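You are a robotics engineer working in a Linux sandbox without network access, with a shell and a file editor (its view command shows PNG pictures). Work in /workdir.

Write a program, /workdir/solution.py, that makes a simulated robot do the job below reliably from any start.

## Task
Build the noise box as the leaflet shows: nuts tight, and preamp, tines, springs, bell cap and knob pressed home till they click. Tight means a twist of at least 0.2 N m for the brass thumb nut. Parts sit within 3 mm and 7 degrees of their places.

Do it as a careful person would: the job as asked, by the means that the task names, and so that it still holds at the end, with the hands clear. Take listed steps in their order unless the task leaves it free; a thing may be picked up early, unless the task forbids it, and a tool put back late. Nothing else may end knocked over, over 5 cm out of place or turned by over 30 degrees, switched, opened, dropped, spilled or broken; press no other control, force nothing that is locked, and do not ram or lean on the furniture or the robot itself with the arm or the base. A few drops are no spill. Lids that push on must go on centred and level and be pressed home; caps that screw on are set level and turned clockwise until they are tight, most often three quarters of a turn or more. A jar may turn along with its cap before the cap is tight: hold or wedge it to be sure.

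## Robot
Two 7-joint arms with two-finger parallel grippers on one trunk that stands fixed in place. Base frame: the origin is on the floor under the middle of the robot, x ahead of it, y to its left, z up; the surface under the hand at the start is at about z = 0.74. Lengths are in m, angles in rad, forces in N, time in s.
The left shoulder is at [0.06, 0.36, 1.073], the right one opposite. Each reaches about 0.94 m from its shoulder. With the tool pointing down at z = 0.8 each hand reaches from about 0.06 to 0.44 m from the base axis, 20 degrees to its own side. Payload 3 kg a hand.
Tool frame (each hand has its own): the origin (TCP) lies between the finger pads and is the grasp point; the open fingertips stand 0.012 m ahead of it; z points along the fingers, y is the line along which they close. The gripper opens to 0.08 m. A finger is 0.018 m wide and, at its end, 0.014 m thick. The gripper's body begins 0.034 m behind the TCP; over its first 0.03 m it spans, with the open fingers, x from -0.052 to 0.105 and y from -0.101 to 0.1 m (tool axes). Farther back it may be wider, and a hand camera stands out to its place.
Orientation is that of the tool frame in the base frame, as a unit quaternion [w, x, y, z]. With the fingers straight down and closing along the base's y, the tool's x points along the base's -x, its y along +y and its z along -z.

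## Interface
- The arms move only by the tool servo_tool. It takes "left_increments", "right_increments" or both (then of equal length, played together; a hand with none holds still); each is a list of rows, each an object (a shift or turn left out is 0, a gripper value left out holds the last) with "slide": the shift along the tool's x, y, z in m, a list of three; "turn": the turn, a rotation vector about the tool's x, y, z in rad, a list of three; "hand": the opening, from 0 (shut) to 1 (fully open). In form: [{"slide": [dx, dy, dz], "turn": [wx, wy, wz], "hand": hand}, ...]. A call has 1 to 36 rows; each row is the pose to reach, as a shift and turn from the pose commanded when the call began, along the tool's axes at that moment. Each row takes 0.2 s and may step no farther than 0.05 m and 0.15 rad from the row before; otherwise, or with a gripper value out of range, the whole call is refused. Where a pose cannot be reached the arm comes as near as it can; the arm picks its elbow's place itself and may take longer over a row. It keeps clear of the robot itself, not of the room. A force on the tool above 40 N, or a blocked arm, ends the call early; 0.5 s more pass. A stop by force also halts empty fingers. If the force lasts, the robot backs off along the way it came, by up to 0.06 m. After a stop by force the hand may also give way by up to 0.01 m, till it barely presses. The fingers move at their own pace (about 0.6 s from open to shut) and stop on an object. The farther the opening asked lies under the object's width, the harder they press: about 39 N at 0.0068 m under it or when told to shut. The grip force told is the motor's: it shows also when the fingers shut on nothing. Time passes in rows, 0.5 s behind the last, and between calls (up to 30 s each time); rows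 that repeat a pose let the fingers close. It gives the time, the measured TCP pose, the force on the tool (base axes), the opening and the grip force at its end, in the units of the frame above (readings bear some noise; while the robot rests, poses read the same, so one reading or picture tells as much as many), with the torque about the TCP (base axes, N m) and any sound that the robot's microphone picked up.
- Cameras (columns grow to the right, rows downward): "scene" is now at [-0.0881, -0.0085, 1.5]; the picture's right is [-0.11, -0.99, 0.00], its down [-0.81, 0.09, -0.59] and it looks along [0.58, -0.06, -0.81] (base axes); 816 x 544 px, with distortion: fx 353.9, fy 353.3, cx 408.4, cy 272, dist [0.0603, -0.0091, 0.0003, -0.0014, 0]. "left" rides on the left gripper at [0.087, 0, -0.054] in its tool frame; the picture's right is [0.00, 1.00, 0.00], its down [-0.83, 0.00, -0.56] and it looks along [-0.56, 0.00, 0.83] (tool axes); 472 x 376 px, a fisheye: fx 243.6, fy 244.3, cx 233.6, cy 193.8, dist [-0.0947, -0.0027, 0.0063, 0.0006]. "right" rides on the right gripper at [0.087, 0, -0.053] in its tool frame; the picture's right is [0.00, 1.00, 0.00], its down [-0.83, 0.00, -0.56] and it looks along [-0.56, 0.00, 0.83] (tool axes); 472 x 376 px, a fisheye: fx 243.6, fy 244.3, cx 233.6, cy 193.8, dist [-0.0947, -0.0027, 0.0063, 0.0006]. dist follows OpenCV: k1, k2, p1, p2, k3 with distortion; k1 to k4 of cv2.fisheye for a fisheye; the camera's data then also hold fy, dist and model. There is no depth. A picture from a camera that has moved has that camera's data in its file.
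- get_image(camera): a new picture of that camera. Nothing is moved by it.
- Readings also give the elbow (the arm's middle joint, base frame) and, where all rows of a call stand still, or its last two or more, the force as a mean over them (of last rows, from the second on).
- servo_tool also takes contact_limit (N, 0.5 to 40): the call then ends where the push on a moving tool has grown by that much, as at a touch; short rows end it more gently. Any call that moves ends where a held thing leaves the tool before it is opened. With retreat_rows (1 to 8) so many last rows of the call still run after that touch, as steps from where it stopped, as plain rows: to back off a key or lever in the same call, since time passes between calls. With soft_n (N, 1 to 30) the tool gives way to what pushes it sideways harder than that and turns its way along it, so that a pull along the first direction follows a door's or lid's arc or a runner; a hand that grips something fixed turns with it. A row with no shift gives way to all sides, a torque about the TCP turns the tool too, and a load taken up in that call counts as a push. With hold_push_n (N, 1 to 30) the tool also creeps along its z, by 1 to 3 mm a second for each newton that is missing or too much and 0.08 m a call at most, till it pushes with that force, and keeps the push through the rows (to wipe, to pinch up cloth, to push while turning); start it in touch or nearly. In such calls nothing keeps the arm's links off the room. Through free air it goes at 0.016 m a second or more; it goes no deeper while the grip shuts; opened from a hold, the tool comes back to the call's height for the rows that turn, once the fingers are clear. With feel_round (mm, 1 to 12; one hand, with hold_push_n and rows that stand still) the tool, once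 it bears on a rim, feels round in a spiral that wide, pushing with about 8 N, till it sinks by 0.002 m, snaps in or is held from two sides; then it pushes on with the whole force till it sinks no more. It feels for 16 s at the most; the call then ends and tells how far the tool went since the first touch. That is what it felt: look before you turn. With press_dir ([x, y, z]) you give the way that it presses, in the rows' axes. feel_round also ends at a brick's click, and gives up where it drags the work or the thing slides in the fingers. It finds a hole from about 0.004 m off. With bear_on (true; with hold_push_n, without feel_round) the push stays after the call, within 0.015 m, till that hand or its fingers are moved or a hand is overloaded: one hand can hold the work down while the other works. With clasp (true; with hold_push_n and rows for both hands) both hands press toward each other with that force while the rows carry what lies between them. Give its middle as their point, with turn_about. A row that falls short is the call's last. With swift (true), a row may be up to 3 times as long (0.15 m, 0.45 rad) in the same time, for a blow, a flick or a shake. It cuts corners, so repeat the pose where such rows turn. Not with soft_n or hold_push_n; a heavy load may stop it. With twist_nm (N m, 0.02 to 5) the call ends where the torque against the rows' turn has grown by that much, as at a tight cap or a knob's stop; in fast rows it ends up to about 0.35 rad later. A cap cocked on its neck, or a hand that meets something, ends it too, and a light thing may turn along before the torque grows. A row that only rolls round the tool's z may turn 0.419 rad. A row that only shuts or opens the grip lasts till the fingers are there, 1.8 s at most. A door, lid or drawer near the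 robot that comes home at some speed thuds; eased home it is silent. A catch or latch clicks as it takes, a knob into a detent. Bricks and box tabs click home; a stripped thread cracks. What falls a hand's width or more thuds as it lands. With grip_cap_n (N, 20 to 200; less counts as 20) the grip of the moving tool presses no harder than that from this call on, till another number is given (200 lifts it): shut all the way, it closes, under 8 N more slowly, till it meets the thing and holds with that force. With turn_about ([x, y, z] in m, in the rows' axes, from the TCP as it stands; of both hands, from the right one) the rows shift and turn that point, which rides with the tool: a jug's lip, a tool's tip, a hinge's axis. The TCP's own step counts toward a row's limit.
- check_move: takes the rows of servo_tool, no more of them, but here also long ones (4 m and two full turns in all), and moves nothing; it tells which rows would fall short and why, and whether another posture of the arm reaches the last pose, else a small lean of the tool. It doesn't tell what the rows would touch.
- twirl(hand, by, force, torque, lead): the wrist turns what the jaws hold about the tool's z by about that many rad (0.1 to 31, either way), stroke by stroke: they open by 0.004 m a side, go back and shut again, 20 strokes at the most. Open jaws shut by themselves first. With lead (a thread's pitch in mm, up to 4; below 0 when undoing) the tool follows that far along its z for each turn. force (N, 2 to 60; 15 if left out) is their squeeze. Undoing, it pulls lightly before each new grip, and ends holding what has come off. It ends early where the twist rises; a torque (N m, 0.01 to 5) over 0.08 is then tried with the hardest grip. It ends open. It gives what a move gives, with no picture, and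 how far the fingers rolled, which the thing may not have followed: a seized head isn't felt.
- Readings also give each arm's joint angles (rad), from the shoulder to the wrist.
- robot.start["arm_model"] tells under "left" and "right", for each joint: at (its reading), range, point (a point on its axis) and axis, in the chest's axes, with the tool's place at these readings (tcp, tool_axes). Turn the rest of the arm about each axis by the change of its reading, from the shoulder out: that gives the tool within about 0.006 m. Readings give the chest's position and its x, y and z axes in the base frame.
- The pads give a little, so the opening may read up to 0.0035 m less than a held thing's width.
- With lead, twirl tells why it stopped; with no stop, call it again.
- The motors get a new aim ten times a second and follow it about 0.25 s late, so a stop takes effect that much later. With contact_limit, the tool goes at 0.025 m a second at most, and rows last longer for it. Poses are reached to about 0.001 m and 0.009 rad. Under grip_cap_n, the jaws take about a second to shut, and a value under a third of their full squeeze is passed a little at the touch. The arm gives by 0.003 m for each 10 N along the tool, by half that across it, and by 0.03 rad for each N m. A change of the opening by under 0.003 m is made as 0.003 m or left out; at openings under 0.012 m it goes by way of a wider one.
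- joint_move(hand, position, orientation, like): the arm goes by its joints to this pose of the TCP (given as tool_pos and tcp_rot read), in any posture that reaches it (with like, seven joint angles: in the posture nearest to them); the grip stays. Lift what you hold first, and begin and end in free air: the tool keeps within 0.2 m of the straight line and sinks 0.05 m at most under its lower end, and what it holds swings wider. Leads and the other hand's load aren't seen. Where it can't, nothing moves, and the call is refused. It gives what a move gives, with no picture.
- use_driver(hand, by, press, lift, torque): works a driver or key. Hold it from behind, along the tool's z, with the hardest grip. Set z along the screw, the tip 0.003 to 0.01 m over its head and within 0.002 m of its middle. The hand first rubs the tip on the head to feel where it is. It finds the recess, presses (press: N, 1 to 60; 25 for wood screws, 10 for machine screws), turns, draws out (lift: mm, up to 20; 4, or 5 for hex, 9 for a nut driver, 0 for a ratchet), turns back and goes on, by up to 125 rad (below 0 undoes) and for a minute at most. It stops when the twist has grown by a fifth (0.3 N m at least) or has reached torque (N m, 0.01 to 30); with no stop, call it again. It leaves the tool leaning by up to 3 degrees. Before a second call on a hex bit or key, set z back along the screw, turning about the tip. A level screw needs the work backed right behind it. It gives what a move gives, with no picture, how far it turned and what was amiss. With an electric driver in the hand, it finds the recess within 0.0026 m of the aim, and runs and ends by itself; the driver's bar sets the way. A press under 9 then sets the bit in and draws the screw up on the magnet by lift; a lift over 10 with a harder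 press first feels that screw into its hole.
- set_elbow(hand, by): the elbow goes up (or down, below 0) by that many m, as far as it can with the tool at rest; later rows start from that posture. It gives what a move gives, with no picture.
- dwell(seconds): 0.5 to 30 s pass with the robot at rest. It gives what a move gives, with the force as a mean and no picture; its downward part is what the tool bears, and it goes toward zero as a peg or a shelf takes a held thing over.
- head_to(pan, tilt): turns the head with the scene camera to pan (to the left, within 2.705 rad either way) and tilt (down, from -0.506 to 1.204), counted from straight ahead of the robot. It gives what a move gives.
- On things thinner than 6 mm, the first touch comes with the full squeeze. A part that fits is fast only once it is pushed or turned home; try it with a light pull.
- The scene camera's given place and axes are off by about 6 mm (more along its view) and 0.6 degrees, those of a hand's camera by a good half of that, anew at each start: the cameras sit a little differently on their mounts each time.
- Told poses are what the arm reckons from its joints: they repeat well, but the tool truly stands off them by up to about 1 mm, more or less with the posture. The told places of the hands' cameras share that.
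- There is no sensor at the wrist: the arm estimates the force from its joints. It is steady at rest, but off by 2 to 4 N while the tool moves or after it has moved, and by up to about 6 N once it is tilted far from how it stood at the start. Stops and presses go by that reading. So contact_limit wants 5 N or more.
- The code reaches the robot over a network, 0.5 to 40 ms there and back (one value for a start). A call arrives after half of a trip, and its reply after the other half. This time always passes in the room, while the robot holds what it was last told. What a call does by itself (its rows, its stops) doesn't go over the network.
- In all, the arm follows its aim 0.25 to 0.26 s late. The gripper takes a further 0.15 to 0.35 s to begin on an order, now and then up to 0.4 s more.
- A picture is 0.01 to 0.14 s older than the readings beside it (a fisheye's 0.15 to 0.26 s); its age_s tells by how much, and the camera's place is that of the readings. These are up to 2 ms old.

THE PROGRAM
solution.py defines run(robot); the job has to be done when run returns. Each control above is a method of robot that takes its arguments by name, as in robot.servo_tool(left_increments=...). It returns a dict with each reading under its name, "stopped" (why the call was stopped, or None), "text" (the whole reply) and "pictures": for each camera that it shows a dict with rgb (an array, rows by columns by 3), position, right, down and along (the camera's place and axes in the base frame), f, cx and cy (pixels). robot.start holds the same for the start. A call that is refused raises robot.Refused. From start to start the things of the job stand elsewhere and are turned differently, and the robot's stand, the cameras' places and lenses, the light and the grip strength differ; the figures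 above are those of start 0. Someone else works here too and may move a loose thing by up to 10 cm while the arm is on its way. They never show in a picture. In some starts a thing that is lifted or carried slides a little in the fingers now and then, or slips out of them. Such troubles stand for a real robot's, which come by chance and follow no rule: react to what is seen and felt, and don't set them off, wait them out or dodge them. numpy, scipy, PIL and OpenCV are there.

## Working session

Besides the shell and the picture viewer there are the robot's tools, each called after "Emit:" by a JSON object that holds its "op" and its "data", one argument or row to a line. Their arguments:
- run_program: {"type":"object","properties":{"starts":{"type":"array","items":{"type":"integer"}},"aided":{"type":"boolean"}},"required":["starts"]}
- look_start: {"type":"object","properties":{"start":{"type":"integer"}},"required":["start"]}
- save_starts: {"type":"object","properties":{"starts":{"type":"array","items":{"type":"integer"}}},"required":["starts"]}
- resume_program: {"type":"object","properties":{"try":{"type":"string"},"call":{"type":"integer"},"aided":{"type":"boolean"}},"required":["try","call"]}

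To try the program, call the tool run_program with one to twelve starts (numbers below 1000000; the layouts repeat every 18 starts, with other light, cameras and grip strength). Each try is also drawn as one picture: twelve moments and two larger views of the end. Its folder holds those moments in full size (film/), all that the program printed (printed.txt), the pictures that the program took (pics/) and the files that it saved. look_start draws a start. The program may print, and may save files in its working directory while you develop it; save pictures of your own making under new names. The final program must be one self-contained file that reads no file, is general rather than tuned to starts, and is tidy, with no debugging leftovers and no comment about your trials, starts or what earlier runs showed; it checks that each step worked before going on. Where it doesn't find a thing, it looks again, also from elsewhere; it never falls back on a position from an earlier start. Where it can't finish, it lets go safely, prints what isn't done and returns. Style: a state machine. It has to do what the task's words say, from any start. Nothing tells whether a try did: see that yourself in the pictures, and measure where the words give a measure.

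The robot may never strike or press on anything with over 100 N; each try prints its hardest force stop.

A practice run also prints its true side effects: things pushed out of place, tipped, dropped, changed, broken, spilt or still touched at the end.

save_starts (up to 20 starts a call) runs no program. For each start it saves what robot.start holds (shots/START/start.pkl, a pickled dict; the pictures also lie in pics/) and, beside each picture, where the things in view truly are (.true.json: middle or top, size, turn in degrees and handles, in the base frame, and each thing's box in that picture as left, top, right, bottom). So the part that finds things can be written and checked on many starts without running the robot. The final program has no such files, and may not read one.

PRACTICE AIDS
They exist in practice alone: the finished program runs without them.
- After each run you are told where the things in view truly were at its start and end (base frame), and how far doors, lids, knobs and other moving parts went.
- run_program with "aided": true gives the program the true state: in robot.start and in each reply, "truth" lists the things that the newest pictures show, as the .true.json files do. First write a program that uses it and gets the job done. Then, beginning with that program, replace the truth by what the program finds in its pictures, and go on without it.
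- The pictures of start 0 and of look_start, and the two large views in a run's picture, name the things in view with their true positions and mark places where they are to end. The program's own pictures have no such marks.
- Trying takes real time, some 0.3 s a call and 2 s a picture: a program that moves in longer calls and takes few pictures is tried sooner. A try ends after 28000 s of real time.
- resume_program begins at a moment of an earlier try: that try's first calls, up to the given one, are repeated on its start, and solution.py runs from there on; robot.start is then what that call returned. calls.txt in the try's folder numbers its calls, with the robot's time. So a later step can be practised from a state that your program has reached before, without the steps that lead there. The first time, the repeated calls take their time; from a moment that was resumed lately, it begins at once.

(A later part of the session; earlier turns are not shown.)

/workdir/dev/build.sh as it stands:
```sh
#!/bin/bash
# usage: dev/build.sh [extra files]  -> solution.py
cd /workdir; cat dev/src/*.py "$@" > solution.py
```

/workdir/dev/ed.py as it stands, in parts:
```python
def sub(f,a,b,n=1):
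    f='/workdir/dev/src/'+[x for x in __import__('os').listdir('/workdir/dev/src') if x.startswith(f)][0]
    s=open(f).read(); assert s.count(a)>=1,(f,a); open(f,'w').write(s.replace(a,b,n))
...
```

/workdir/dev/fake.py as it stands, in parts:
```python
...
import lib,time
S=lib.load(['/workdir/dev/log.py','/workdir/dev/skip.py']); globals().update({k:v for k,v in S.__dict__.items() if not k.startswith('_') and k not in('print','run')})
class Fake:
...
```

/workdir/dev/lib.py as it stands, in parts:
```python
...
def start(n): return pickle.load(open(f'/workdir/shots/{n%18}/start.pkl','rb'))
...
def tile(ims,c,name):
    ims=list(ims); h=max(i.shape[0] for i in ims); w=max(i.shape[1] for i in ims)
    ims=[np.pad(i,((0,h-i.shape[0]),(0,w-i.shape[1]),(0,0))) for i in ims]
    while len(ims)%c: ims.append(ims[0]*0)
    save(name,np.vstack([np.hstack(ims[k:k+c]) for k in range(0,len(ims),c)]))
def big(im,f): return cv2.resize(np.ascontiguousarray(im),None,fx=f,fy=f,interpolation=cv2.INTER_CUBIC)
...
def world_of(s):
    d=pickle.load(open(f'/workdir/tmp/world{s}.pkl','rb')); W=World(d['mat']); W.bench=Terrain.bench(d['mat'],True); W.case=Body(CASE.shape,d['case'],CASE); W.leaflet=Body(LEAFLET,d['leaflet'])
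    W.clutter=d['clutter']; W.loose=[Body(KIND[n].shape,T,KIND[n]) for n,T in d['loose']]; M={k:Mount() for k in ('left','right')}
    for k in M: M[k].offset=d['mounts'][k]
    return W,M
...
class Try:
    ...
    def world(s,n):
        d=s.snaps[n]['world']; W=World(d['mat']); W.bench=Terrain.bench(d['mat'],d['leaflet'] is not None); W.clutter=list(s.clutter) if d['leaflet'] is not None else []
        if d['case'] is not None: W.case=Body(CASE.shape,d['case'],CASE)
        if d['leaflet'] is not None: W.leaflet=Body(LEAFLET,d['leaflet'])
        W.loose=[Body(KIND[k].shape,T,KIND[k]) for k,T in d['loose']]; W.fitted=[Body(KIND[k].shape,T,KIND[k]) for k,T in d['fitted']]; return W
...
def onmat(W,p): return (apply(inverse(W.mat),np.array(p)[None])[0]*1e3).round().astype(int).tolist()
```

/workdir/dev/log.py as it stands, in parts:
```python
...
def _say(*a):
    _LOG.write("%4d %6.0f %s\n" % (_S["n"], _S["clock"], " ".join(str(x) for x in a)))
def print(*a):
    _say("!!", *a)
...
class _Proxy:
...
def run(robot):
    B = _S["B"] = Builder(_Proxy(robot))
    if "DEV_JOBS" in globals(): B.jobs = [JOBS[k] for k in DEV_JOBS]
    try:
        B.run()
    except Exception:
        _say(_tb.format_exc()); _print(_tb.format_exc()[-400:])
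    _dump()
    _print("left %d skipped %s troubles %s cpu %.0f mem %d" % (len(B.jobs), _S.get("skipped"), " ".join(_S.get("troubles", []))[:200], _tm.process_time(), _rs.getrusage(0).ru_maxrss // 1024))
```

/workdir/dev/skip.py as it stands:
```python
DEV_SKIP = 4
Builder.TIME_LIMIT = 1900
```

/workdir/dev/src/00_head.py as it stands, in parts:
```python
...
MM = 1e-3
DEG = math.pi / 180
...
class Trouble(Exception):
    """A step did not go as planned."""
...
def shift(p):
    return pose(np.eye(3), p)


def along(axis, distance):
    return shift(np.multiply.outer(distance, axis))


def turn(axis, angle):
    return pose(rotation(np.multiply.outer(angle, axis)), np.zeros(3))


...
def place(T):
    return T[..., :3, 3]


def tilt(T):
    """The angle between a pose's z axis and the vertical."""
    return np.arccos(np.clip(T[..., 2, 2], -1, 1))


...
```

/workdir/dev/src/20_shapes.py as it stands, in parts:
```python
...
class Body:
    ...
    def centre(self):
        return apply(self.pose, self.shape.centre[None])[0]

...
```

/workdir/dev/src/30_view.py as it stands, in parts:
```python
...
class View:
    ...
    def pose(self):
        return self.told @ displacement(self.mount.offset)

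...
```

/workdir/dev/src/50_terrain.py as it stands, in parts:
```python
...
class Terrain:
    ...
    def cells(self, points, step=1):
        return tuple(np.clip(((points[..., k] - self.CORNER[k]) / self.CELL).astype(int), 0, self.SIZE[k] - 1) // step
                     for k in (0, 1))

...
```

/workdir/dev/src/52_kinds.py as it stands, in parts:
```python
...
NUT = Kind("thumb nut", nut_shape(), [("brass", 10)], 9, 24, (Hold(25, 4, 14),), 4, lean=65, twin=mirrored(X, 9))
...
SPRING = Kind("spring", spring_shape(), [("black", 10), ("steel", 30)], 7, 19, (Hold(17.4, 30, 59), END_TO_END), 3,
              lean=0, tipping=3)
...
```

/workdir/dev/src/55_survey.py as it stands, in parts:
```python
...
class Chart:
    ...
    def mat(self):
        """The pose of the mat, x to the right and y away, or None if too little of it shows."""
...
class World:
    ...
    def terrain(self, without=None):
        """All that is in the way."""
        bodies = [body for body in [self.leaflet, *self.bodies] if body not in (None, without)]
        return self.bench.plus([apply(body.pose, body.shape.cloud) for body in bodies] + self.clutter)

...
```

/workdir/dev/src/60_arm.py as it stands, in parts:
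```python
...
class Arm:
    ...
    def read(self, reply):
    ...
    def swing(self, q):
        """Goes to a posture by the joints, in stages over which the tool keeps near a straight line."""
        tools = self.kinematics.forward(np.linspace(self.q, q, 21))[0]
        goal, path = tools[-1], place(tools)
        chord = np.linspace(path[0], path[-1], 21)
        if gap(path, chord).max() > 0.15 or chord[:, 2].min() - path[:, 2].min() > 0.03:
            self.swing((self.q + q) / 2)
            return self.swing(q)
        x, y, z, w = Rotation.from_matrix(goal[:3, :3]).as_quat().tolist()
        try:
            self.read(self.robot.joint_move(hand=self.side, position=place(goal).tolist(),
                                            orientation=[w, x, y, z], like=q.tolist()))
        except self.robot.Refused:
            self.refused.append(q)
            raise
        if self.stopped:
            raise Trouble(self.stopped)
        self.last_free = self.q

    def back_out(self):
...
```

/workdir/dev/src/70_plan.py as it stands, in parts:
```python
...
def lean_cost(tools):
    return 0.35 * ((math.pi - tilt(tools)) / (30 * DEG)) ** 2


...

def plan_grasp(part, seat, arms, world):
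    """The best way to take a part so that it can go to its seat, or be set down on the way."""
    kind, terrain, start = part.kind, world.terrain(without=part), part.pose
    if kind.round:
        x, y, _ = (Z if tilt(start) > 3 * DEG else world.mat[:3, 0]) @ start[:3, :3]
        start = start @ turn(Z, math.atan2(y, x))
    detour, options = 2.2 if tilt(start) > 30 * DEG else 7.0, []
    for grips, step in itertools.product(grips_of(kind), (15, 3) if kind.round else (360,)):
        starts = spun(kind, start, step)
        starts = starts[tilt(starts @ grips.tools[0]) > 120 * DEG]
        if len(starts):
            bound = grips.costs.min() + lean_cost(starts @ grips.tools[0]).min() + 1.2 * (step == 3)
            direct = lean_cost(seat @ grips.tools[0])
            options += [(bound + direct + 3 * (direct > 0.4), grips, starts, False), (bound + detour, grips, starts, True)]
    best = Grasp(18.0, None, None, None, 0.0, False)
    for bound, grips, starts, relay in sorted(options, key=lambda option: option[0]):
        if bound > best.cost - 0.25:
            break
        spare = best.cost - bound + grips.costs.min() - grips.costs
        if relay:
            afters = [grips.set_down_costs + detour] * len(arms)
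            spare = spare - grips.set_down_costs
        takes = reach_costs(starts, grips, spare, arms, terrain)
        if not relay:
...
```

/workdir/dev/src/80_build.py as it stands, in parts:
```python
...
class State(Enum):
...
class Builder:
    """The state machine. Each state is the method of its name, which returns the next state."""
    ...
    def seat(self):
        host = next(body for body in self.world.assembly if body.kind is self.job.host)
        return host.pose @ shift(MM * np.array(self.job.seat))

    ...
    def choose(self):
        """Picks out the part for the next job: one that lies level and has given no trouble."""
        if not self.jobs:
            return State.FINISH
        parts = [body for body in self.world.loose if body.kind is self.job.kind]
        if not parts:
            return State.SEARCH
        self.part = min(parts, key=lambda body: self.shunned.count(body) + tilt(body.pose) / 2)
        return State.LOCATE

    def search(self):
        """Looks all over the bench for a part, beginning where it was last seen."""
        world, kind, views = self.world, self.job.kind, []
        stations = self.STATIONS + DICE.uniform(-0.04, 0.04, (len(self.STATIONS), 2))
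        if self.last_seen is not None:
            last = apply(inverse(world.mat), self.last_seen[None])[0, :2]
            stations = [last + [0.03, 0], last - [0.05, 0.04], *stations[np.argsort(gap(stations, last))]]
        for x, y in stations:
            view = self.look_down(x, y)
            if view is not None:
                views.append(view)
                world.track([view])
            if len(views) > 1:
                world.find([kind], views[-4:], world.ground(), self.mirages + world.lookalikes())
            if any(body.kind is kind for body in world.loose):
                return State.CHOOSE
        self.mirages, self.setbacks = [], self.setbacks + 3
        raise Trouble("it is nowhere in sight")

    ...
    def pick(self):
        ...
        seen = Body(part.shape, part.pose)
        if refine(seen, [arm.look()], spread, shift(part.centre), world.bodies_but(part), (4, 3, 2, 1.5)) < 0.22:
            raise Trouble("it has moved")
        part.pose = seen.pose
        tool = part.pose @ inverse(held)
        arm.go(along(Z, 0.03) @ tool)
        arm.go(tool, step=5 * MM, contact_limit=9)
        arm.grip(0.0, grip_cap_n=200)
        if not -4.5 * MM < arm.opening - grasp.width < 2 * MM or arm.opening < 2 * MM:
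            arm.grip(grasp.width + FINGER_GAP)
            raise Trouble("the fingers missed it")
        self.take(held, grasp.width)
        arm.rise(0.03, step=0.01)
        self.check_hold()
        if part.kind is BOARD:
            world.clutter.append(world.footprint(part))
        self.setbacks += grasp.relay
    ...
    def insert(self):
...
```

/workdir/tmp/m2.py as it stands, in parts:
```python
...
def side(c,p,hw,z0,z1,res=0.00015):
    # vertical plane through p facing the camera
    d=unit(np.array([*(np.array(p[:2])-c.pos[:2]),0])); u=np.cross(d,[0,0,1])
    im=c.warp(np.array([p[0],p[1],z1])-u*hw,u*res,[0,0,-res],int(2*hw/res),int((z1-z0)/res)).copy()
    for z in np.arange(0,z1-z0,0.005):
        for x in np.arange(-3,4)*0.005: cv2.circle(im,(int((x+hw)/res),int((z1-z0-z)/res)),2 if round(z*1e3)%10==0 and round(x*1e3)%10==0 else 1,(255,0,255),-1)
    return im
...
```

```bash
cd /workdir; export OMP_NUM_THREADS=1 OPENBLAS_NUM_THREADS=1; time python dev/fake.py 903 | tail -3; cat > dev/t_spr.py <<'E'
from lib import *
ims=[]
for s in [int(a) for a in sys.argv[1:]]:
    W,M=world_of(s); T=W.terrain()
    h=((T.height-0.735)/0.12).clip(0,1)**0.5*255
    im=cv2.applyColorMap(h.astype(np.uint8),cv2.COLORMAP_TURBO)[...,::-1].copy()
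    for b in W.loose:
        if b.kind is SPRING:
            print(s,onmat(W,b.centre),b.centre.round(3),'tilt %.0f'%(tilt(b.pose)/DEG),'axis',(b.pose[:3,2]@W.mat[:3,:3]).round(2), 'case',onmat(W,place(W.case.pose)),'leaf',onmat(W,place(W.leaflet.pose)))
            i,j=T.cells(place(b.pose)); cv2.circle(im,(int(j),int(i)),3,(255,255,255),-1)
    ims.append(big(im[190:520,220:780][::-1,::-1],1.6))
tile(ims,2,'a.png')
E
cd dev; python t_spr.py 900 908 910
```

```text
left 0 skipped None troubles  cpu 47 mem 174
900 [302, 30, 29] [ 0.465 -0.442  0.779] tilt 0 axis [-0.  0.  1.] case [0, 46, 0] leaf [-17, 260, -9]
900 [244, 30, 30] [ 0.465 -0.385  0.779] tilt 0 axis [-0.  0.  1.] case [0, 46, 0] leaf [-17, 260, -9]
900 [114, 198, 0] [ 0.633 -0.254  0.749] tilt 90 axis [-0.76 -0.65  0.  ] case [0, 46, 0] leaf [-17, 260, -9]
908 [243, 30, 30] [ 0.565 -0.332  0.779] tilt 0 axis [-0.  0.  1.] case [0, 45, 0] leaf [29, 252, -9]
908 [301, 30, 30] [ 0.565 -0.391  0.779] tilt 0 axis [ 0. -0.  1.] case [0, 45, 0] leaf [29, 252, -9]
908 [59, 222, 0] [ 0.756 -0.149  0.749] tilt 93 axis [-0.95  0.31 -0.05] case [0, 45, 0] leaf [29, 252, -9]
910 [-67, 204, -1] [ 0.789 -0.073  0.748] tilt 91 axis [-0.72  0.69 -0.02] case [0, 45, 0] leaf [22, 257, -9]
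910 [301, 30, 30] [ 0.615 -0.441  0.779] tilt 0 axis [ 0. -0.  1.] case [0, 45, 0] leaf [22, 257, -9]
910 [243, 30, 30] [ 0.615 -0.383  0.779] tilt 0 axis [ 0. -0.  1.] case [0, 45, 0] leaf [22, 257, -9]
real	0m47.585s
user	0m47.348s
sys	0m0.187s
```

View /workdir/tmp/a.png

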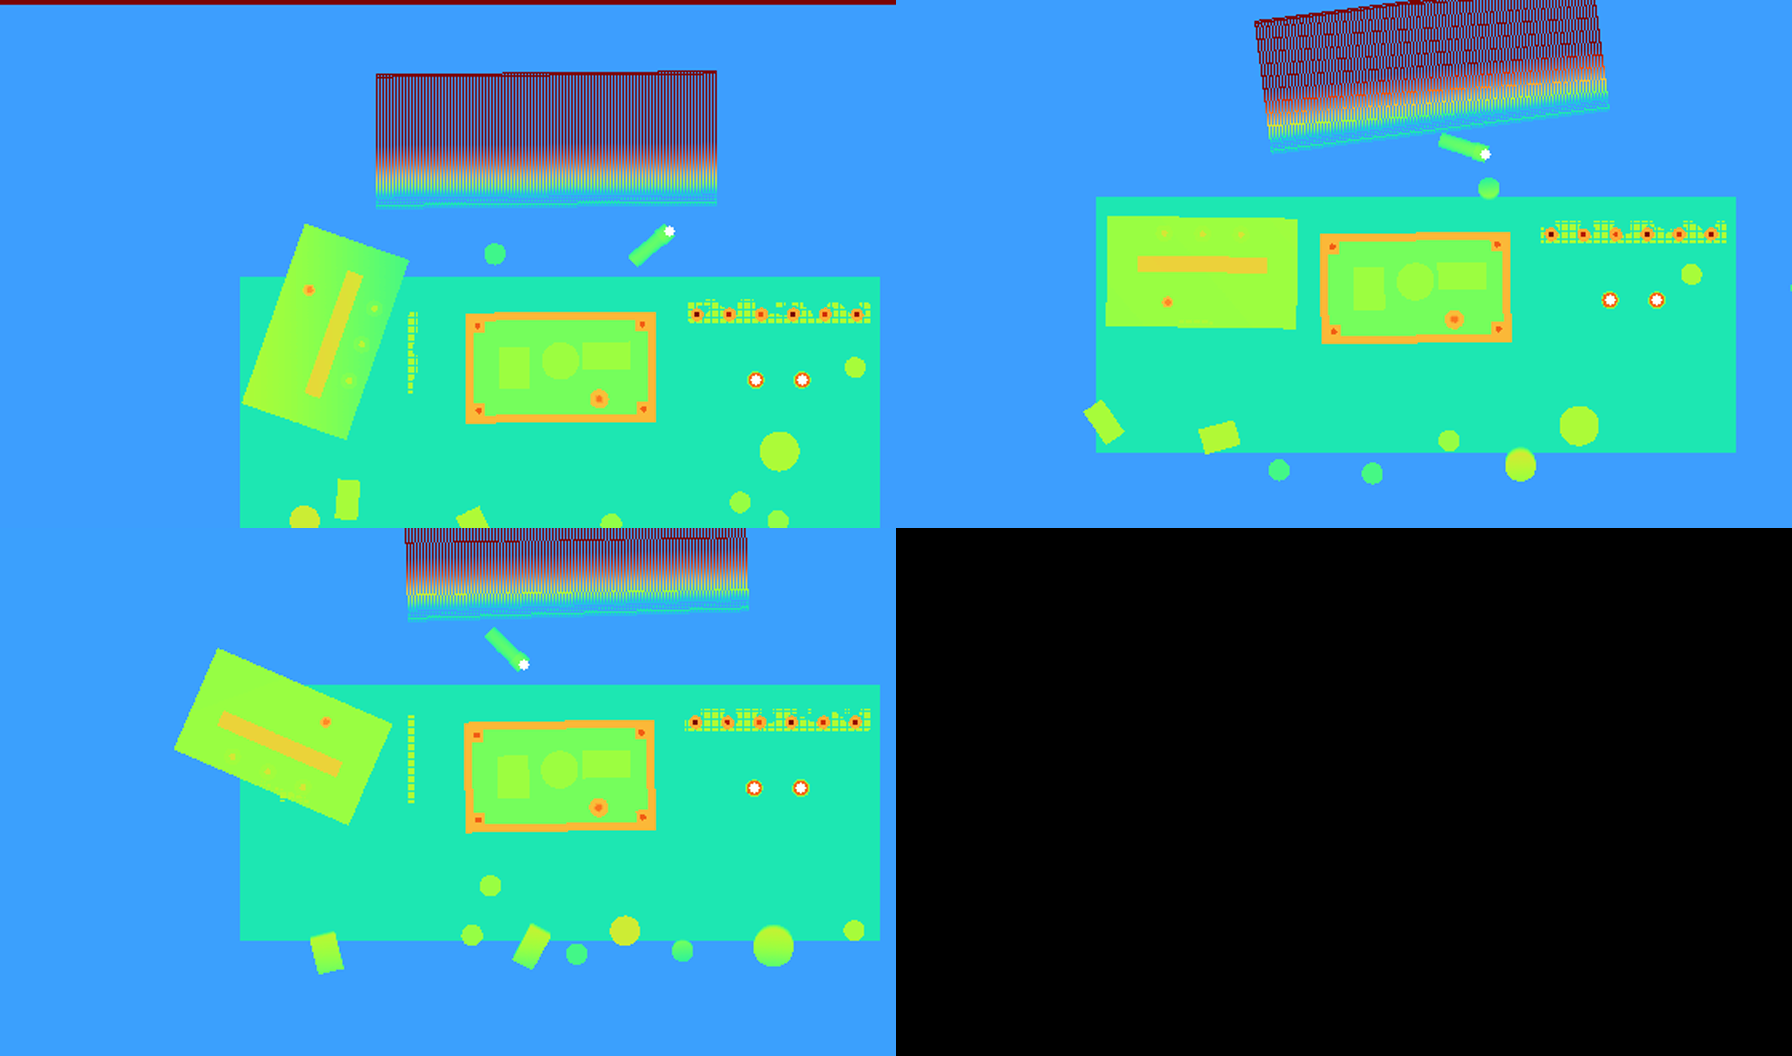

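```bash
cd /workdir/dev; export OMP_NUM_THREADS=1 OPENBLAS_NUM_THREADS=1; cat > t_spr2.py <<'E'
from lib import *
class R:
    class Refused(Exception): pass
    def __init__(s,n): s.start=start(n)
for s in [int(a) for a in sys.argv[1:]]:
    W,M=world_of(s); B=Builder(R(s)); B.world=W
    for a in B.arms: a.q=a.parking
    sp=[b for b in W.loose if b.kind is SPRING and tilt(b.pose)>1]
    if not sp: continue
    sp=sp[0]; out=[]
    def test(tag):
        res=[]
        for sk in (0,-10,10,-20,20,-30,30):
            p=Body(sp.shape,shift(sp.centre)@turn(Z,sk*DEG)@shift(-sp.centre)@sp.pose,SPRING); i=W.loose.index(sp); W.loose[i]=p
            g=plan_grasp(p,W.case.pose@shift([0,.048,.047]),B.arms,W); W.loose[i]=sp
            res.append('%d:%s'%(sk,'-' if g is None else '%s%.1f/w%.0f/l%.0f%s'%(g.arm.side[0],g.cost,g.width*1e3,180-tilt(g.tool)/DEG,'R'*g.relay)))
            if sk==0 and g is not None: break
        print(s,tag,' '.join(res),flush=True)
    test('start')
    while B.job.kind is not SPRING:
        job=B.job; p=[b for b in W.loose if b.kind is job.kind]
        if p: W.loose.remove(p[0])
        W.fitted.append(Body(job.kind.shape,B.seat@along(Z,-0.006*(job.kind is NUT)),job.kind)); B.jobs.pop(0)
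    test('nuts ')
E
(python t_spr2.py 900 908 910 901 902 903 904 905 906 > /tmp/o1 &  python t_spr2.py 907 909 911 912 913 914 915 916 917 > /tmp/o2; wait); cat /tmp/o1 /tmp/o2
```

```text
900 start 0:r11.1/w59/l6R
900 nuts  0:- -10:r10.3/w59/l18R 10:- -20:r9.5/w59/l15R 20:r9.0/w17/l10R -30:r9.0/w59/l15R 30:r8.9/w17/l10R
908 start 0:- -10:- 10:r9.6/w59/l3R -20:- 20:r9.2/w59/l3R -30:- 30:r8.9/w59/l3R
908 nuts  0:- -10:- 10:r9.9/w59/l3R -20:- 20:r9.8/w59/l3R -30:- 30:r9.7/w59/l3R
910 start 0:- -10:r10.8/w17/l19R 10:r10.0/w59/l15R -20:r10.2/w17/l3R 20:r9.6/w59/l15R -30:r9.6/w17/l1R 30:r9.9/w59/l30R
910 nuts  0:- -10:r10.8/w17/l19R 10:r10.3/w59/l15R -20:r10.5/w17/l1R 20:r10.0/w59/l15R -30:r10.7/w17/l19R 30:r9.9/w59/l30R
901 start 0:r6.4/w17/l51R
901 nuts  0:r6.4/w17/l51R
902 start 0:r9.3/w59/l15R
902 nuts  0:r9.3/w59/l15R
903 start 0:r5.3/w17/l42R
903 nuts  0:r5.3/w17/l42R
904 start 0:r8.5/w17/l2R
904 nuts  0:r8.5/w17/l2R
905 start 0:r5.8/w17/l42
905 nuts  0:r6.0/w17/l32
906 start 0:r8.7/w17/l2R
906 nuts  0:r8.9/w17/l2R
907 start 0:r9.2/w59/l15R
907 nuts  0:r9.2/w59/l15R
909 start 0:r9.0/w59/l2R
909 nuts  0:r9.0/w59/l2R
911 start 0:r6.3/w17/l44R
911 nuts  0:r6.3/w17/l44R
912 start 0:r9.0/w17/l19R
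912 nuts  0:r9.0/w17/l19R
913 start 0:r10.2/w59/l33R
913 nuts  0:r10.2/w59/l33R
914 start 0:r8.8/w17/l1R
914 nuts  0:r8.8/w17/l1R
915 start 0:l7.5/w17/l44
915 nuts  0:l7.4/w17/l44
916 start 0:l9.3/w59/l15R
916 nuts  0:l9.3/w59/l15R
917 start 0:r10.2/w17/l23R
917 nuts  0:r10.2/w17/l23R
```

```bash
cd /workdir; cat dev/ed.py; python - <<'E'
import sys; sys.path.insert(0,'dev')
from ed import *
sub('70','''def plan_grasp(part, seat, arms, world):
    """The best way to take a part so that it can go to its seat, or be set down on the way."""
    kind, terrain, start = part.kind, world.terrain(without=part), part.pose
    if kind.round:
        x, y, _ = (Z if tilt(start) > 3 * DEG else world.mat[:3, 0]) @ start[:3, :3]
''','''def plan_grasp(part, seat, arms, world):
    """The best way to take a part; where it is hemmed in, askew, for the fingers to turn it as they shut."""
    terrain = world.terrain(without=part)
    for skews in ([0], [-9, 9], [-18, 18]):
        starts = shift(part.centre) @ turn(Z, np.array(skews) * DEG) @ shift(-part.centre) @ part.pose
        grasps = [best_grasp(part.kind, start, None if any(skews) else seat, arms, terrain) for start in starts]
        if any(grasps):
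            return min(filter(None, grasps), key=lambda grasp: grasp.cost)
    return None


def best_grasp(kind, start, seat, arms, terrain):
    """The best way to take a part so that it can go to its seat, if any, or be set down on the way."""
    if kind.round:
        x, y, _ = (Z if tilt(start) > 3 * DEG else terrain.mat[:3, 0]) @ start[:3, :3]
''')
sub('70','''            direct = lean_cost(seat @ grips.tools[0])
            options += [(bound + direct + 3 * (direct > 0.4), grips, starts, False), (bound + detour, grips, starts, True)]
''','''            direct = np.inf if seat is None else lean_cost(seat @ grips.tools[0])
            options.append((bound + direct + 3 * (direct > 0.4), grips, starts, False))
            options.append((bound + detour, grips, starts, True))
''')
sub('80','''        if not -4.5 * MM < arm.opening - grasp.width < 2 * MM or arm.opening < 2 * MM:''','''        if not -4.5 < (arm.opening - grasp.width) / MM < 2 + 4 * grasp.relay or arm.opening < 2 * MM:''')
sub('80','''        """Picks out the part for the next job: one that lies level and has given no trouble."""''','''        """Picks out the part for the next job: the one farthest back that has given no trouble."""''')
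sub('80','''        if not parts:
            return State.SEARCH
        self.part = min(parts, key=lambda body: self.shunned.count(body) + tilt(body.pose) / 2)
''','''        if not parts or self.last_seen is not None and self.world.missing(self.job.kind):
            return State.SEARCH
        self.part = min(parts, key=lambda body: self.shunned.count(body) - body.centre @ self.world.mat[:3, 1])
''')
sub('80','''        world, kind, views = self.world, self.job.kind, []
        stations =''','''        world, kind, views = self.world, self.job.kind, []
        missing = world.missing(kind)
        stations =''')
sub('80','''            if any(body.kind is kind for body in world.loose):
                return State.CHOOSE
        self.mirages, self.setbacks = [], self.setbacks + 3
''','''            if world.missing(kind) < missing:
                self.last_seen = None
                return State.CHOOSE
        self.last_seen, self.mirages, self.setbacks = None, [], self.setbacks + 3
''')
sub('60','''        if self.stopped:
            raise Trouble(self.stopped)
        self.last_free = self.q''','''        if self.stopped:
            self.refused.append(q)
            raise Trouble(self.stopped)
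        self.last_free = self.q''')
E
sed -i 's/^def run(robot):\n    B = _S/&/' dev/log.py; python - <<'E'
p='/workdir/dev/log.py'; s=open(p).read()
s=s.replace('''    B = _S["B"] = Builder(_Proxy(robot))
''','''    B = _S["B"] = Builder(_Proxy(robot)); _say("cwd", __import__("os").getcwd())
''')
open(p,'w').write(s)
E
export OMP_NUM_THREADS=1 OPENBLAS_NUM_THREADS=1; (python dev/fake.py 910 | tail -3) & (cd dev; python t_plan.py 900 908); wait; grep -n -A12 "== 8" /tmp/fake/log.txt | head -50
```

```text
def sub(f,a,b,n=1):
    f='/workdir/dev/src/'+[x for x in __import__('os').listdir('/workdir/dev/src') if x.startswith(f)][0]
    s=open(f).read(); assert s.count(a)>=1,(f,a); open(f,'w').write(s.replace(a,b,n))
def between(f,a,b,new):
    f='/workdir/dev/src/'+[x for x in __import__('os').listdir('/workdir/dev/src') if x.startswith(f)][0]
    s=open(f).read(); i=s.index(a); j=s.index(b,i) if b else len(s); open(f,'w').write(s[:i]+new+s[j:])
900 37s bat r1.0[4s]|pre l0.8[5s]|puc r0.4|sou r0.5|nut l0.9sr4.9|nut l0.8sl1.7|nut r0.7sr4.9|nut l1.3(t0 l10/10)sr4.9|spr r0.1|spr r0.2|spr r10.4(t90 l15/92)relay0.8[4s]|tin r0.1|tin r0.1|tin r0.1|tin r0.1|tin r0.3|tin r0.2|bel r2.1(t0 l20/20)|kno r1.5(t0 l10/10)|cap NONE t0 [0.44 0.25 0.76]
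908 19s bat r1.5(t0 l0/0)|pre r0.8|puc l0.7|sou l0.3|nut l0.3sl4.9|nut r0.5sr0.9|nut r0.3sr4.9|nut r1.2sl4.9|spr r0.1|spr r0.1|spr r9.8(t93 l3/90)relay0.8|tin r0.1|tin r0.1|tin r0.2|tin r0.1|tin r0.3|tin r0.3|bel r1.6(t0 l20/20)|kno r1.3(t0 l20/20)|cap r2.2(t0 l20/20)
left 0 skipped None troubles  cpu 63 mem 174
145: 483      0 == 8 spring
146- 483      0   LOCATE
147- 489      0   PICK
148- 489      0     grasp right c10.3 w59 lean 12/92 at(11,-6,29) RELAY
149- 498      0   SET_DOWN
150- 504      0   LOCATE
151- 510      0   PICK
152- 510      0     grasp right c8.9 w59 lean 0/90 at(10,-1,30) RELAY
153- 518      0   SET_DOWN
154- 522      0   LOCATE
155- 528      0   PICK
156- 528      0     grasp right c5.5 w17 lean 50/40 at(9,-1,42) RELAY
157- 536      0   SET_DOWN
```

```bash
cd /workdir; dev/build.sh dev/log.py dev/skip.py
```

```text
(no output)
```

Emit:
{"op": "run_program", "data": {
  "starts": [270,271,272,274,276,278,279,280,283],
  "aided": true
}}

```text
start 270: the program ran to its end; ended at 1181 s after 740 calls; force stops 0; side effects: none; picture: runs/024_start270/film.png
truly, at the start (base frame, m): teal microphone puck middle [0.29, 0.179, 0.761], turned 25.0 degrees; block battery middle [0.318, 0.125, 0.757], turned -5.0 degrees; soundboard middle [0.526, 0.152, 0.776], turned 161.0 degrees; copper bell middle [0.376, -0.413, 0.758], turned 14.0 degrees; green preamp block middle [0.28, -0.034, 0.758], turned 116.0 degrees; brass thumb nut middle [0.285, -0.204, 0.756], turned -92.0 degrees; brass thumb nut middle [0.622, -0.058, 0.747], turned 118.0 degrees; brass thumb nut middle [0.289, -0.411, 0.756], turned 64.0 degrees; brass thumb nut middle [0.312, -0.364, 0.756], turned -102.0 degrees; coil spring middle [0.633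, -0.252, 0.75], turned 131.0 degrees; coil spring middle [0.465, -0.383, 0.778], turned -89.0 degrees; coil spring middle [0.465, -0.441, 0.778], turned -89.0 degrees; red tine middle [0.547, -0.43, 0.809], turned -95.0 degrees; orange tine middle [0.547, -0.31, 0.804], turned -92.0 degrees; yellow tine middle [0.547, -0.51, 0.799], turned -89.0 degrees; green tine middle [0.547, -0.35, 0.794], turned -94.0 degrees
truly, at the end (base frame, m): soundboard middle [0.479, -0.139, 0.81], turned -90.0 degrees; copper bell middle [0.406, -0.421, 0.758], turned -62.0 degrees; brass thumb nut middle [0.532, -0.036, 0.802], turned -69.0 degrees; brass thumb nut middle [0.426, -0.036, 0.802], turned 141.0 degrees; brass thumb nut middle [0.426, -0.242, 0.802], turned 26.0 degrees; brass thumb nut middle [0.532, -0.242, 0.802], turned -108.0 degrees; coil spring middle [0.527, -0.091, 0.827], turned 111.0 degrees; coil spring middle [0.527, -0.187, 0.827], turned -51.0 degrees; coil spring middle [0.527, -0.139, 0.827], turned -32.0 degrees; red tine middle [0.489, -0.074, 0.855], turned -95.0 degrees; orange tine middle [0.489, -0.1, 0.85], turned -37.0 degrees; yellow tine middle [0.489, -0.126, 0.845], turned 19.0 degrees; green tine middle [0.489, -0.152, 0.84], turned -33.0 degrees; blue tine middle [0.489, -0.177, 0.835], turned -81.0 degrees; purple tine middle [0.489, -0.204, 0.83], turned -94.0 degrees; white bell cap middle [0.265, -0.363, 0.749], turned 97.0 degrees
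left 3 skipped None troubles 17car 17car 17car 17car 17car 17car 17car 17car 17car 17car 17car 17car 17car 17car 17car cpu 115 mem 263

start 271: the program ran to its end; ended at 1429 s after 913 calls; force stops 0; side effects: none; picture: runs/024_start271/film.png
truly, at the start (base frame, m): teal microphone puck middle [0.444, -0.166, 0.761], turned 106.0 degrees; block battery middle [0.541, 0.089, 0.757], turned -6.0 degrees; soundboard middle [0.65, 0.078, 0.778], turned -91.0 degrees; copper bell middle [0.452, -0.43, 0.758], turned -37.0 degrees; green preamp block middle [0.428, -0.036, 0.758], turned -59.0 degrees; brass thumb nut middle [0.466, 0.196, 0.756], turned 162.0 degrees; brass thumb nut middle [0.791, -0.118, 0.747], turned 35.0 degrees; brass thumb nut middle [0.418, 0.071, 0.752], turned -163.0 degrees; brass thumb nut middle [0.754, -0.355, 0.749], turned -159.0 degrees; coil spring middle [0.72, -0.633, 0.749], turned 101.0 degrees; coil spring middle [0.615, -0.433, 0.778], turned -89.0 degrees; coil spring middle [0.615, -0.491, 0.778], turned -89.0 degrees; red tine middle [0.697, -0.48, 0.809], turned -95.0 degrees; orange tine middle [0.697, -0.36, 0.804], turned -92.0 degrees; yellow tine middle [0.697, -0.56, 0.799], turned -89.0 degrees; green tine middle [0.697, -0.4, 0.794], turned -94.0 degrees
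truly, at the end (base frame, m): soundboard middle [0.632, -0.19, 0.81], turned -89.0 degrees; copper bell middle [0.592, -0.149, 0.813], turned -142.0 degrees; brass thumb nut middle [0.686, -0.292, 0.802], turned 78.0 degrees; brass thumb nut middle [0.791, -0.118, 0.747], turned 35.0 degrees; brass thumb nut middle [0.58, -0.295, 0.802], turned -12.0 degrees; brass thumb nut middle [0.576, -0.089, 0.802], turned 114.0 degrees; coil spring middle [0.679, -0.141, 0.827], turned 176.0 degrees; coil spring middle [0.68, -0.189, 0.827], turned -52.0 degrees; coil spring middle [0.68, -0.237, 0.827], turned -42.0 degrees; red tine middle [0.64, -0.125, 0.855], turned -98.0 degrees; orange tine middle [0.641, -0.151, 0.85], turned -101.0 degrees; yellow tine middle [0.641, -0.177, 0.845], turned 0.0 degrees; green tine middle [0.642, -0.203, 0.84], turned -91.0 degrees; blue tine middle [0.642, -0.229, 0.835], turned -84.0 degrees; purple tine middle [0.643, -0.255, 0.83], turned -14.0 degrees; white bell cap middle [0.593, -0.149, 0.832], turned 3.0 degrees
left 0 skipped ['thumb nut'] troubles 0pic 0rec 4pic 5pic 6pic 7pic 7pic 7pic 7pic 7pic cpu 167 mem 263

start 272: the program ran to its end; ended at 1925 s after 1256 calls; force stops 0; side effects: none; picture: runs/024_start272/film.png
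truly, at the start (base frame, m): teal microphone puck middle [0.4, 0.088, 0.761], turned -93.0 degrees; block battery middle [0.468, 0.294, 0.757], turned -30.0 degrees; soundboard middle [0.612, 0.232, 0.778], turned 107.0 degrees; copper bell middle [0.389, -0.288, 0.758], turned -121.0 degrees; green preamp block middle [0.396, -0.094, 0.758], turned 30.0 degrees; brass thumb nut middle [0.382, -0.017, 0.756], turned 86.0 degrees; brass thumb nut middle [0.363, -0.158, 0.752], turned 89.0 degrees; brass thumb nut middle [0.728, -0.257, 0.747], turned 146.0 degrees; brass thumb nut middle [0.454, -0.394, 0.756], turned -12.0 degrees; coil spring middle [0.656, -0.522, 0.749], turned -106.0 degrees; coil spring middle [0.565, -0.333, 0.778], turned -89.0 degrees; coil spring middle [0.565, -0.391, 0.778], turned -89.0 degrees; red tine middle [0.647, -0.38, 0.809], turned -95.0 degrees; orange tine middle [0.647, -0.26, 0.804], turned -92.0 degrees; yellow tine middle [0.647, -0.46, 0.799], turned -89.0 degrees; green tine middle [0.647, -0.3, 0.794], turned -94.0 degrees
truly, at the end (base frame, m): soundboard middle [0.58, -0.091, 0.81], turned -90.0 degrees; copper bell middle [0.543, -0.05, 0.813], turned 58.0 degrees; brass thumb nut middle [0.528, -0.194, 0.802], turned 57.0 degrees; brass thumb nut middle [0.633, 0.012, 0.802], turned -134.0 degrees; brass thumb nut middle [0.527, 0.012, 0.802], turned -169.0 degrees; brass thumb nut middle [0.634, -0.194, 0.802], turned 7.0 degrees; coil spring middle [0.628, -0.043, 0.827], turned 44.0 degrees; coil spring middle [0.628, -0.091, 0.827], turned -52.0 degrees; coil spring middle [0.628, -0.139, 0.827], turned -44.0 degrees; red tine middle [0.59, -0.026, 0.855], turned -88.0 degrees; orange tine middle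 [0.59, -0.052, 0.85], turned -27.0 degrees; yellow tine middle [0.59, -0.078, 0.845], turned -77.0 degrees; green tine middle [0.59, -0.104, 0.841], turned -22.0 degrees; blue tine middle [0.59, -0.13, 0.835], turned -83.0 degrees; purple tine middle [0.59, -0.156, 0.83], turned -33.0 degrees; white bell cap middle [0.42, -0.015, 0.757], turned -120.0 degrees
left 1 skipped None troubles 19pic 19pic 19pic 19pic 19pic 19pic 19pic 19pic 19pic 19pic 19pic 19ins 19ins cpu 220 mem 263

start 274: the program ran to its end; ended at 386 s after 286 calls; force stops 0; side effects: none; picture: runs/024_start274/film.png
truly, at the start (base frame, m): teal microphone puck middle [0.462, -0.092, 0.757], turned 180.0 degrees; block battery middle [0.495, 0.092, 0.757], turned 176.0 degrees; soundboard middle [0.7, 0.078, 0.778], turned -91.0 degrees; copper bell middle [0.516, -0.55, 0.758], turned 137.0 degrees; green preamp block middle [0.57, 0.174, 0.758], turned 113.0 degrees; brass thumb nut middle [0.815, -0.237, 0.747], turned -176.0 degrees; brass thumb nut middle [0.583, 0.063, 0.756], turned 67.0 degrees; brass thumb nut middle [0.492, -0.257, 0.756], turned -157.0 degrees; brass thumb nut middle [0.813, -0.424, 0.747], turned 162.0 degrees; coil spring middle [0.442, -0.497, 0.749], turned 75.0 degrees; coil spring middle [0.665, -0.433, 0.778], turned -89.0 degrees; coil spring middle [0.665, -0.491, 0.778], turned -89.0 degrees; red tine middle [0.747, -0.48, 0.809], turned -95.0 degrees; orange tine middle [0.747, -0.36, 0.804], turned -92.0 degrees; yellow tine middle [0.747, -0.56, 0.799], turned -89.0 degrees; green tine middle [0.747, -0.4, 0.794], turned -94.0 degrees
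truly, at the end (base frame, m): teal microphone puck middle [0.462, -0.092, 0.757], turned 180.0 degrees; block battery middle [0.495, 0.092, 0.757], turned 176.0 degrees; soundboard middle [0.7, 0.078, 0.778], turned -91.0 degrees; copper bell middle [0.516, -0.55, 0.758], turned 137.0 degrees; green preamp block middle [0.57, 0.174, 0.758], turned 113.0 degrees; brass thumb nut middle [0.815, -0.237, 0.747], turned -176.0 degrees; brass thumb nut middle [0.583, 0.063, 0.756], turned 67.0 degrees; brass thumb nut middle [0.492, -0.257, 0.756], turned -157.0 degrees; brass thumb nut middle [0.813, -0.424, 0.747], turned 162.0 degrees; coil spring middle [0.442, -0.497, 0.749], turned 75.0 degrees; coil spring middle [0.665, -0.433, 0.778], turned -89.0 degrees; coil spring middle [0.665, -0.491, 0.778], turned -89.0 degrees; red tine middle [0.747, -0.48, 0.809], turned -95.0 degrees; orange tine middle [0.747, -0.36, 0.804], turned -92.0 degrees; yellow tine middle [0.747, -0.56, 0.799], turned -89.0 degrees; green tine middle [0.747, -0.4, 0.794], turned -94.0 degrees
left 20 skipped None troubles 0sur 0sur 0sur 0sur 0sur 0sur 0sur 0sur 0sur 0sur 0sur 0sur 0sur 0sur 0sur cpu 38 mem 249

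start 276: the program ran to its end; ended at 1455 s after 913 calls; force stops 0; side effects: none; picture: runs/024_start276/film.png
truly, at the start (base frame, m): teal microphone puck middle [0.349, 0.128, 0.761], turned 127.0 degrees; block battery middle [0.314, 0.015, 0.754], turned 80.0 degrees; soundboard middle [0.6, 0.229, 0.777], turned 14.0 degrees; copper bell middle [0.426, -0.427, 0.758], turned -109.0 degrees; green preamp block middle [0.358, 0.225, 0.758], turned -17.0 degrees; brass thumb nut middle [0.712, 0.028, 0.747], turned 128.0 degrees; brass thumb nut middle [0.495, -0.284, 0.756], turned 137.0 degrees; brass thumb nut middle [0.327, -0.089, 0.756], turned 104.0 degrees; brass thumb nut middle [0.354, -0.316, 0.756], turned 45.0 degrees; coil spring middle [0.659, -0.033, 0.755], turned 37.0 degrees; coil spring middle [0.515, -0.333, 0.778], turned -89.0 degrees; coil spring middle [0.515, -0.391, 0.778], turned -89.0 degrees; red tine middle [0.597, -0.38, 0.809], turned -95.0 degrees; orange tine middle [0.597, -0.26, 0.804], turned -92.0 degrees; yellow tine middle [0.597, -0.46, 0.799], turned -89.0 degrees; green tine middle [0.597, -0.3, 0.794], turned -94.0 degrees
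truly, at the end (base frame, m): soundboard middle [0.529, -0.091, 0.81], turned -89.0 degrees; copper bell middle [0.491, -0.048, 0.813], turned 104.0 degrees; brass thumb nut middle [0.475, 0.012, 0.802], turned 157.0 degrees; brass thumb nut middle [0.583, -0.193, 0.802], turned 45.0 degrees; brass thumb nut middle [0.581, 0.013, 0.802], turned 132.0 degrees; brass thumb nut middle [0.477, -0.194, 0.802], turned 27.0 degrees; coil spring middle [0.577, -0.042, 0.827], turned 156.0 degrees; coil spring middle [0.577, -0.09, 0.827], turned -46.0 degrees; coil spring middle [0.578, -0.138, 0.827], turned -40.0 degrees; red tine middle [0.539, -0.025, 0.855], turned -91.0 degrees; orange tine middle [0.539, -0.051, 0.85], turned -38.0 degrees; yellow tine middle [0.539, -0.077, 0.845], turned -91.0 degrees; green tine middle [0.54, -0.103, 0.84], turned -7.0 degrees; blue tine middle [0.54, -0.129, 0.835], turned -82.0 degrees; purple tine middle [0.54, -0.155, 0.83], turned 8.0 degrees; white bell cap middle [0.491, -0.049, 0.832], turned -76.0 degrees
left 0 skipped None troubles 5car 5rec 10car 10rec 19pic 19loc cpu 171 mem 263

start 278: the program ran to its end; ended at 1719 s after 1023 calls; force stops 0; side effects: none; picture: runs/024_start278/film.png
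truly, at the start (base frame, m): teal microphone puck middle [0.361, -0.22, 0.757], turned 171.0 degrees; block battery middle [0.412, 0.3, 0.757], turned -145.0 degrees; soundboard middle [0.6, 0.178, 0.778], turned -91.0 degrees; copper bell middle [0.408, -0.294, 0.758], turned 96.0 degrees; green preamp block middle [0.394, 0.156, 0.758], turned 16.0 degrees; brass thumb nut middle [0.39, -0.131, 0.756], turned 92.0 degrees; brass thumb nut middle [0.349, -0.035, 0.747], turned 158.0 degrees; brass thumb nut middle [0.704, -0.181, 0.749], turned 42.0 degrees; brass thumb nut middle [0.353, 0.082, 0.747], turned -99.0 degrees; coil spring middle [0.758, -0.15, 0.749], turned 159.0 degrees; coil spring middle [0.565, -0.333, 0.778], turned -89.0 degrees; coil spring middle [0.565, -0.391, 0.778], turned -89.0 degrees; red tine middle [0.647, -0.38, 0.809], turned -95.0 degrees; orange tine middle [0.647, -0.26, 0.804], turned -92.0 degrees; yellow tine middle [0.647, -0.46, 0.799], turned -89.0 degrees; green tine middle [0.647, -0.3, 0.794], turned -94.0 degrees
truly, at the end (base frame, m): soundboard middle [0.579, -0.091, 0.81], turned -89.0 degrees; copper bell middle [0.541, -0.05, 0.813], turned -86.0 degrees; brass thumb nut middle [0.635, -0.193, 0.802], turned 35.0 degrees; brass thumb nut middle [0.631, 0.013, 0.802], turned -158.0 degrees; brass thumb nut middle [0.525, 0.011, 0.802], turned -68.0 degrees; brass thumb nut middle [0.529, -0.195, 0.802], turned 147.0 degrees; coil spring middle [0.627, -0.042, 0.827], turned 134.0 degrees; coil spring middle [0.628, -0.138, 0.827], turned -52.0 degrees; coil spring middle [0.627, -0.09, 0.827], turned -33.0 degrees; red tine middle [0.588, -0.025, 0.856], turned -89.0 degrees; orange tine middle [0.589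, -0.051, 0.851], turned -30.0 degrees; yellow tine middle [0.589, -0.077, 0.845], turned -76.0 degrees; green tine middle [0.59, -0.103, 0.84], turned -30.0 degrees; blue tine middle [0.59, -0.129, 0.835], turned -88.0 degrees; purple tine middle [0.59, -0.155, 0.83], turned -30.0 degrees; white bell cap middle [0.58, -0.567, 0.749], turned 18.0 degrees
left 1 skipped None troubles 19loc 19loc 19loc 19loc 19loc 19loc 19loc 19loc 19loc 19loc 19loc 19loc 19loc 19loc 19loc cpu 296 mem 261

start 279: the program ran to its end; ended at 1503 s after 948 calls; force stops 0; side effects: none; picture: runs/024_start279/film.png
truly, at the start (base frame, m): teal microphone puck middle [0.501, 0.286, 0.761], turned -164.0 degrees; block battery middle [0.518, 0.223, 0.757], turned 98.0 degrees; soundboard middle [0.682, 0.25, 0.778], turned 155.0 degrees; copper bell middle [0.417, -0.005, 0.756], turned 145.0 degrees; green preamp block middle [0.412, 0.265, 0.755], turned -124.0 degrees; brass thumb nut middle [0.408, 0.214, 0.747], turned -2.0 degrees; brass thumb nut middle [0.437, 0.127, 0.756], turned -38.0 degrees; brass thumb nut middle [0.407, 0.055, 0.747], turned -90.0 degrees; brass thumb nut middle [0.411, -0.224, 0.752], turned -93.0 degrees; coil spring middle [0.777, -0.501, 0.75], turned 74.0 degrees; coil spring middle [0.615, -0.333, 0.778], turned -89.0 degrees; coil spring middle [0.615, -0.391, 0.778], turned -89.0 degrees; red tine middle [0.697, -0.38, 0.809], turned -95.0 degrees; orange tine middle [0.697, -0.26, 0.804], turned -92.0 degrees; yellow tine middle [0.697, -0.46, 0.799], turned -89.0 degrees; green tine middle [0.697, -0.3, 0.794], turned -94.0 degrees
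truly, at the end (base frame, m): soundboard middle [0.632, -0.089, 0.81], turned -89.0 degrees; copper bell middle [0.594, -0.048, 0.813], turned -79.0 degrees; brass thumb nut middle [0.686, -0.192, 0.802], turned -143.0 degrees; brass thumb nut middle [0.578, 0.013, 0.802], turned -74.0 degrees; brass thumb nut middle [0.58, -0.193, 0.802], turned 163.0 degrees; brass thumb nut middle [0.684, 0.014, 0.802], turned 33.0 degrees; coil spring middle [0.679, -0.041, 0.827], turned -9.0 degrees; coil spring middle [0.68, -0.137, 0.827], turned -49.0 degrees; coil spring middle [0.68, -0.089, 0.827], turned -31.0 degrees; red tine middle [0.641, -0.024, 0.855], turned -89.0 degrees; orange tine middle [0.641, -0.05, 0.85], turned -27.0 degrees; yellow tine middle [0.642, -0.076, 0.846], turned -82.0 degrees; green tine middle [0.642, -0.102, 0.84], turned -17.0 degrees; blue tine middle [0.642, -0.128, 0.835], turned -72.0 degrees; purple tine middle [0.642, -0.154, 0.83], turned -20.0 degrees; white bell cap middle [0.593, -0.048, 0.832], turned 166.0 degrees
left 0 skipped None troubles 6pic 7loc cpu 142 mem 263

start 280: the program ran to its end; ended at 1390 s after 894 calls; force stops 0; side effects: none; picture: runs/024_start280/film.png
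truly, at the start (base frame, m): teal microphone puck middle [0.437, -0.221, 0.761], turned -41.0 degrees; block battery middle [0.418, -0.105, 0.756], turned -28.0 degrees; soundboard middle [0.679, 0.206, 0.778], turned 67.0 degrees; copper bell middle [0.418, -0.407, 0.756], turned 122.0 degrees; green preamp block middle [0.409, 0.151, 0.755], turned 104.0 degrees; brass thumb nut middle [0.493, -0.053, 0.756], turned -91.0 degrees; brass thumb nut middle [0.408, -0.161, 0.747], turned -96.0 degrees; brass thumb nut middle [0.431, -0.03, 0.756], turned 174.0 degrees; brass thumb nut middle [0.414, -0.293, 0.749], turned -55.0 degrees; coil spring middle [0.789, -0.074, 0.749], turned -38.0 degrees; coil spring middle [0.615, -0.383, 0.778], turned -89.0 degrees; coil spring middle [0.615, -0.441, 0.778], turned -89.0 degrees; red tine middle [0.697, -0.43, 0.809], turned -95.0 degrees; orange tine middle [0.697, -0.31, 0.804], turned -92.0 degrees; yellow tine middle [0.697, -0.51, 0.799], turned -89.0 degrees; green tine middle [0.697, -0.35, 0.794], turned -94.0 degrees
truly, at the end (base frame, m): soundboard middle [0.63, -0.14, 0.81], turned -90.0 degrees; copper bell middle [0.592, -0.098, 0.813], turned -73.0 degrees; brass thumb nut middle [0.576, -0.037, 0.802], turned -89.0 degrees; brass thumb nut middle [0.682, -0.036, 0.802], turned -67.0 degrees; brass thumb nut middle [0.684, -0.242, 0.802], turned 121.0 degrees; brass thumb nut middle [0.578, -0.243, 0.802], turned -31.0 degrees; coil spring middle [0.678, -0.092, 0.827], turned -171.0 degrees; coil spring middle [0.678, -0.14, 0.827], turned -52.0 degrees; coil spring middle [0.679, -0.188, 0.827], turned -39.0 degrees; red tine middle [0.64, -0.075, 0.855], turned -96.0 degrees; orange tine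 middle [0.64, -0.101, 0.85], turned -26.0 degrees; yellow tine middle [0.64, -0.127, 0.845], turned -76.0 degrees; green tine middle [0.641, -0.153, 0.841], turned -28.0 degrees; blue tine middle [0.641, -0.179, 0.835], turned -91.0 degrees; purple tine middle [0.641, -0.205, 0.83], turned -73.0 degrees; white bell cap middle [0.592, -0.098, 0.832], turned 173.0 degrees
left 0 skipped None troubles  cpu 146 mem 261

start 283: the program ran to its end; ended at 1575 s after 1024 calls; force stops 0; side effects: none; picture: runs/024_start283/film.png
truly, at the start (base frame, m): teal microphone puck middle [0.435, 0.076, 0.761], turned -122.0 degrees; block battery middle [0.539, 0.201, 0.757], turned -29.0 degrees; soundboard middle [0.65, 0.128, 0.778], turned -91.0 degrees; copper bell middle [0.41, -0.387, 0.754], turned -114.0 degrees; green preamp block middle [0.539, 0.086, 0.758], turned -45.0 degrees; brass thumb nut middle [0.442, -0.226, 0.756], turned 31.0 degrees; brass thumb nut middle [0.436, 0.013, 0.756], turned -76.0 degrees; brass thumb nut middle [0.449, 0.132, 0.756], turned -104.0 degrees; brass thumb nut middle [0.398, -0.294, 0.747], turned 29.0 degrees; coil spring middle [0.614, -0.513, 0.759], turned 172.0 degrees; coil spring middle [0.615, -0.383, 0.778], turned -89.0 degrees; coil spring middle [0.615, -0.441, 0.778], turned -89.0 degrees; red tine middle [0.697, -0.43, 0.809], turned -95.0 degrees; orange tine middle [0.697, -0.31, 0.804], turned -92.0 degrees; yellow tine middle [0.697, -0.51, 0.799], turned -89.0 degrees; green tine middle [0.697, -0.35, 0.794], turned -94.0 degrees
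truly, at the end (base frame, m): soundboard middle [0.632, -0.142, 0.81], turned -89.0 degrees; copper bell middle [0.593, -0.1, 0.813], turned 83.0 degrees; brass thumb nut middle [0.685, -0.244, 0.802], turned -71.0 degrees; brass thumb nut middle [0.684, -0.038, 0.802], turned -88.0 degrees; brass thumb nut middle [0.578, -0.039, 0.802], turned -141.0 degrees; brass thumb nut middle [0.579, -0.245, 0.802], turned 32.0 degrees; coil spring middle [0.68, -0.189, 0.827], turned 17.0 degrees; coil spring middle [0.679, -0.093, 0.827], turned -34.0 degrees; coil spring middle [0.68, -0.141, 0.827], turned -39.0 degrees; red tine middle [0.641, -0.077, 0.855], turned -90.0 degrees; orange tine middle [0.641, -0.103, 0.85], turned -36.0 degrees; yellow tine middle [0.642, -0.129, 0.845], turned -84.0 degrees; green tine middle [0.642, -0.155, 0.84], turned -33.0 degrees; blue tine middle [0.642, -0.181, 0.835], turned -82.0 degrees; purple tine middle [0.642, -0.207, 0.83], turned -4.0 degrees; white bell cap middle [0.593, -0.1, 0.832], turned 49.0 degrees
left 0 skipped None troubles 6pic 7loc 19pic 19pic 19pic cpu 158 mem 261
```

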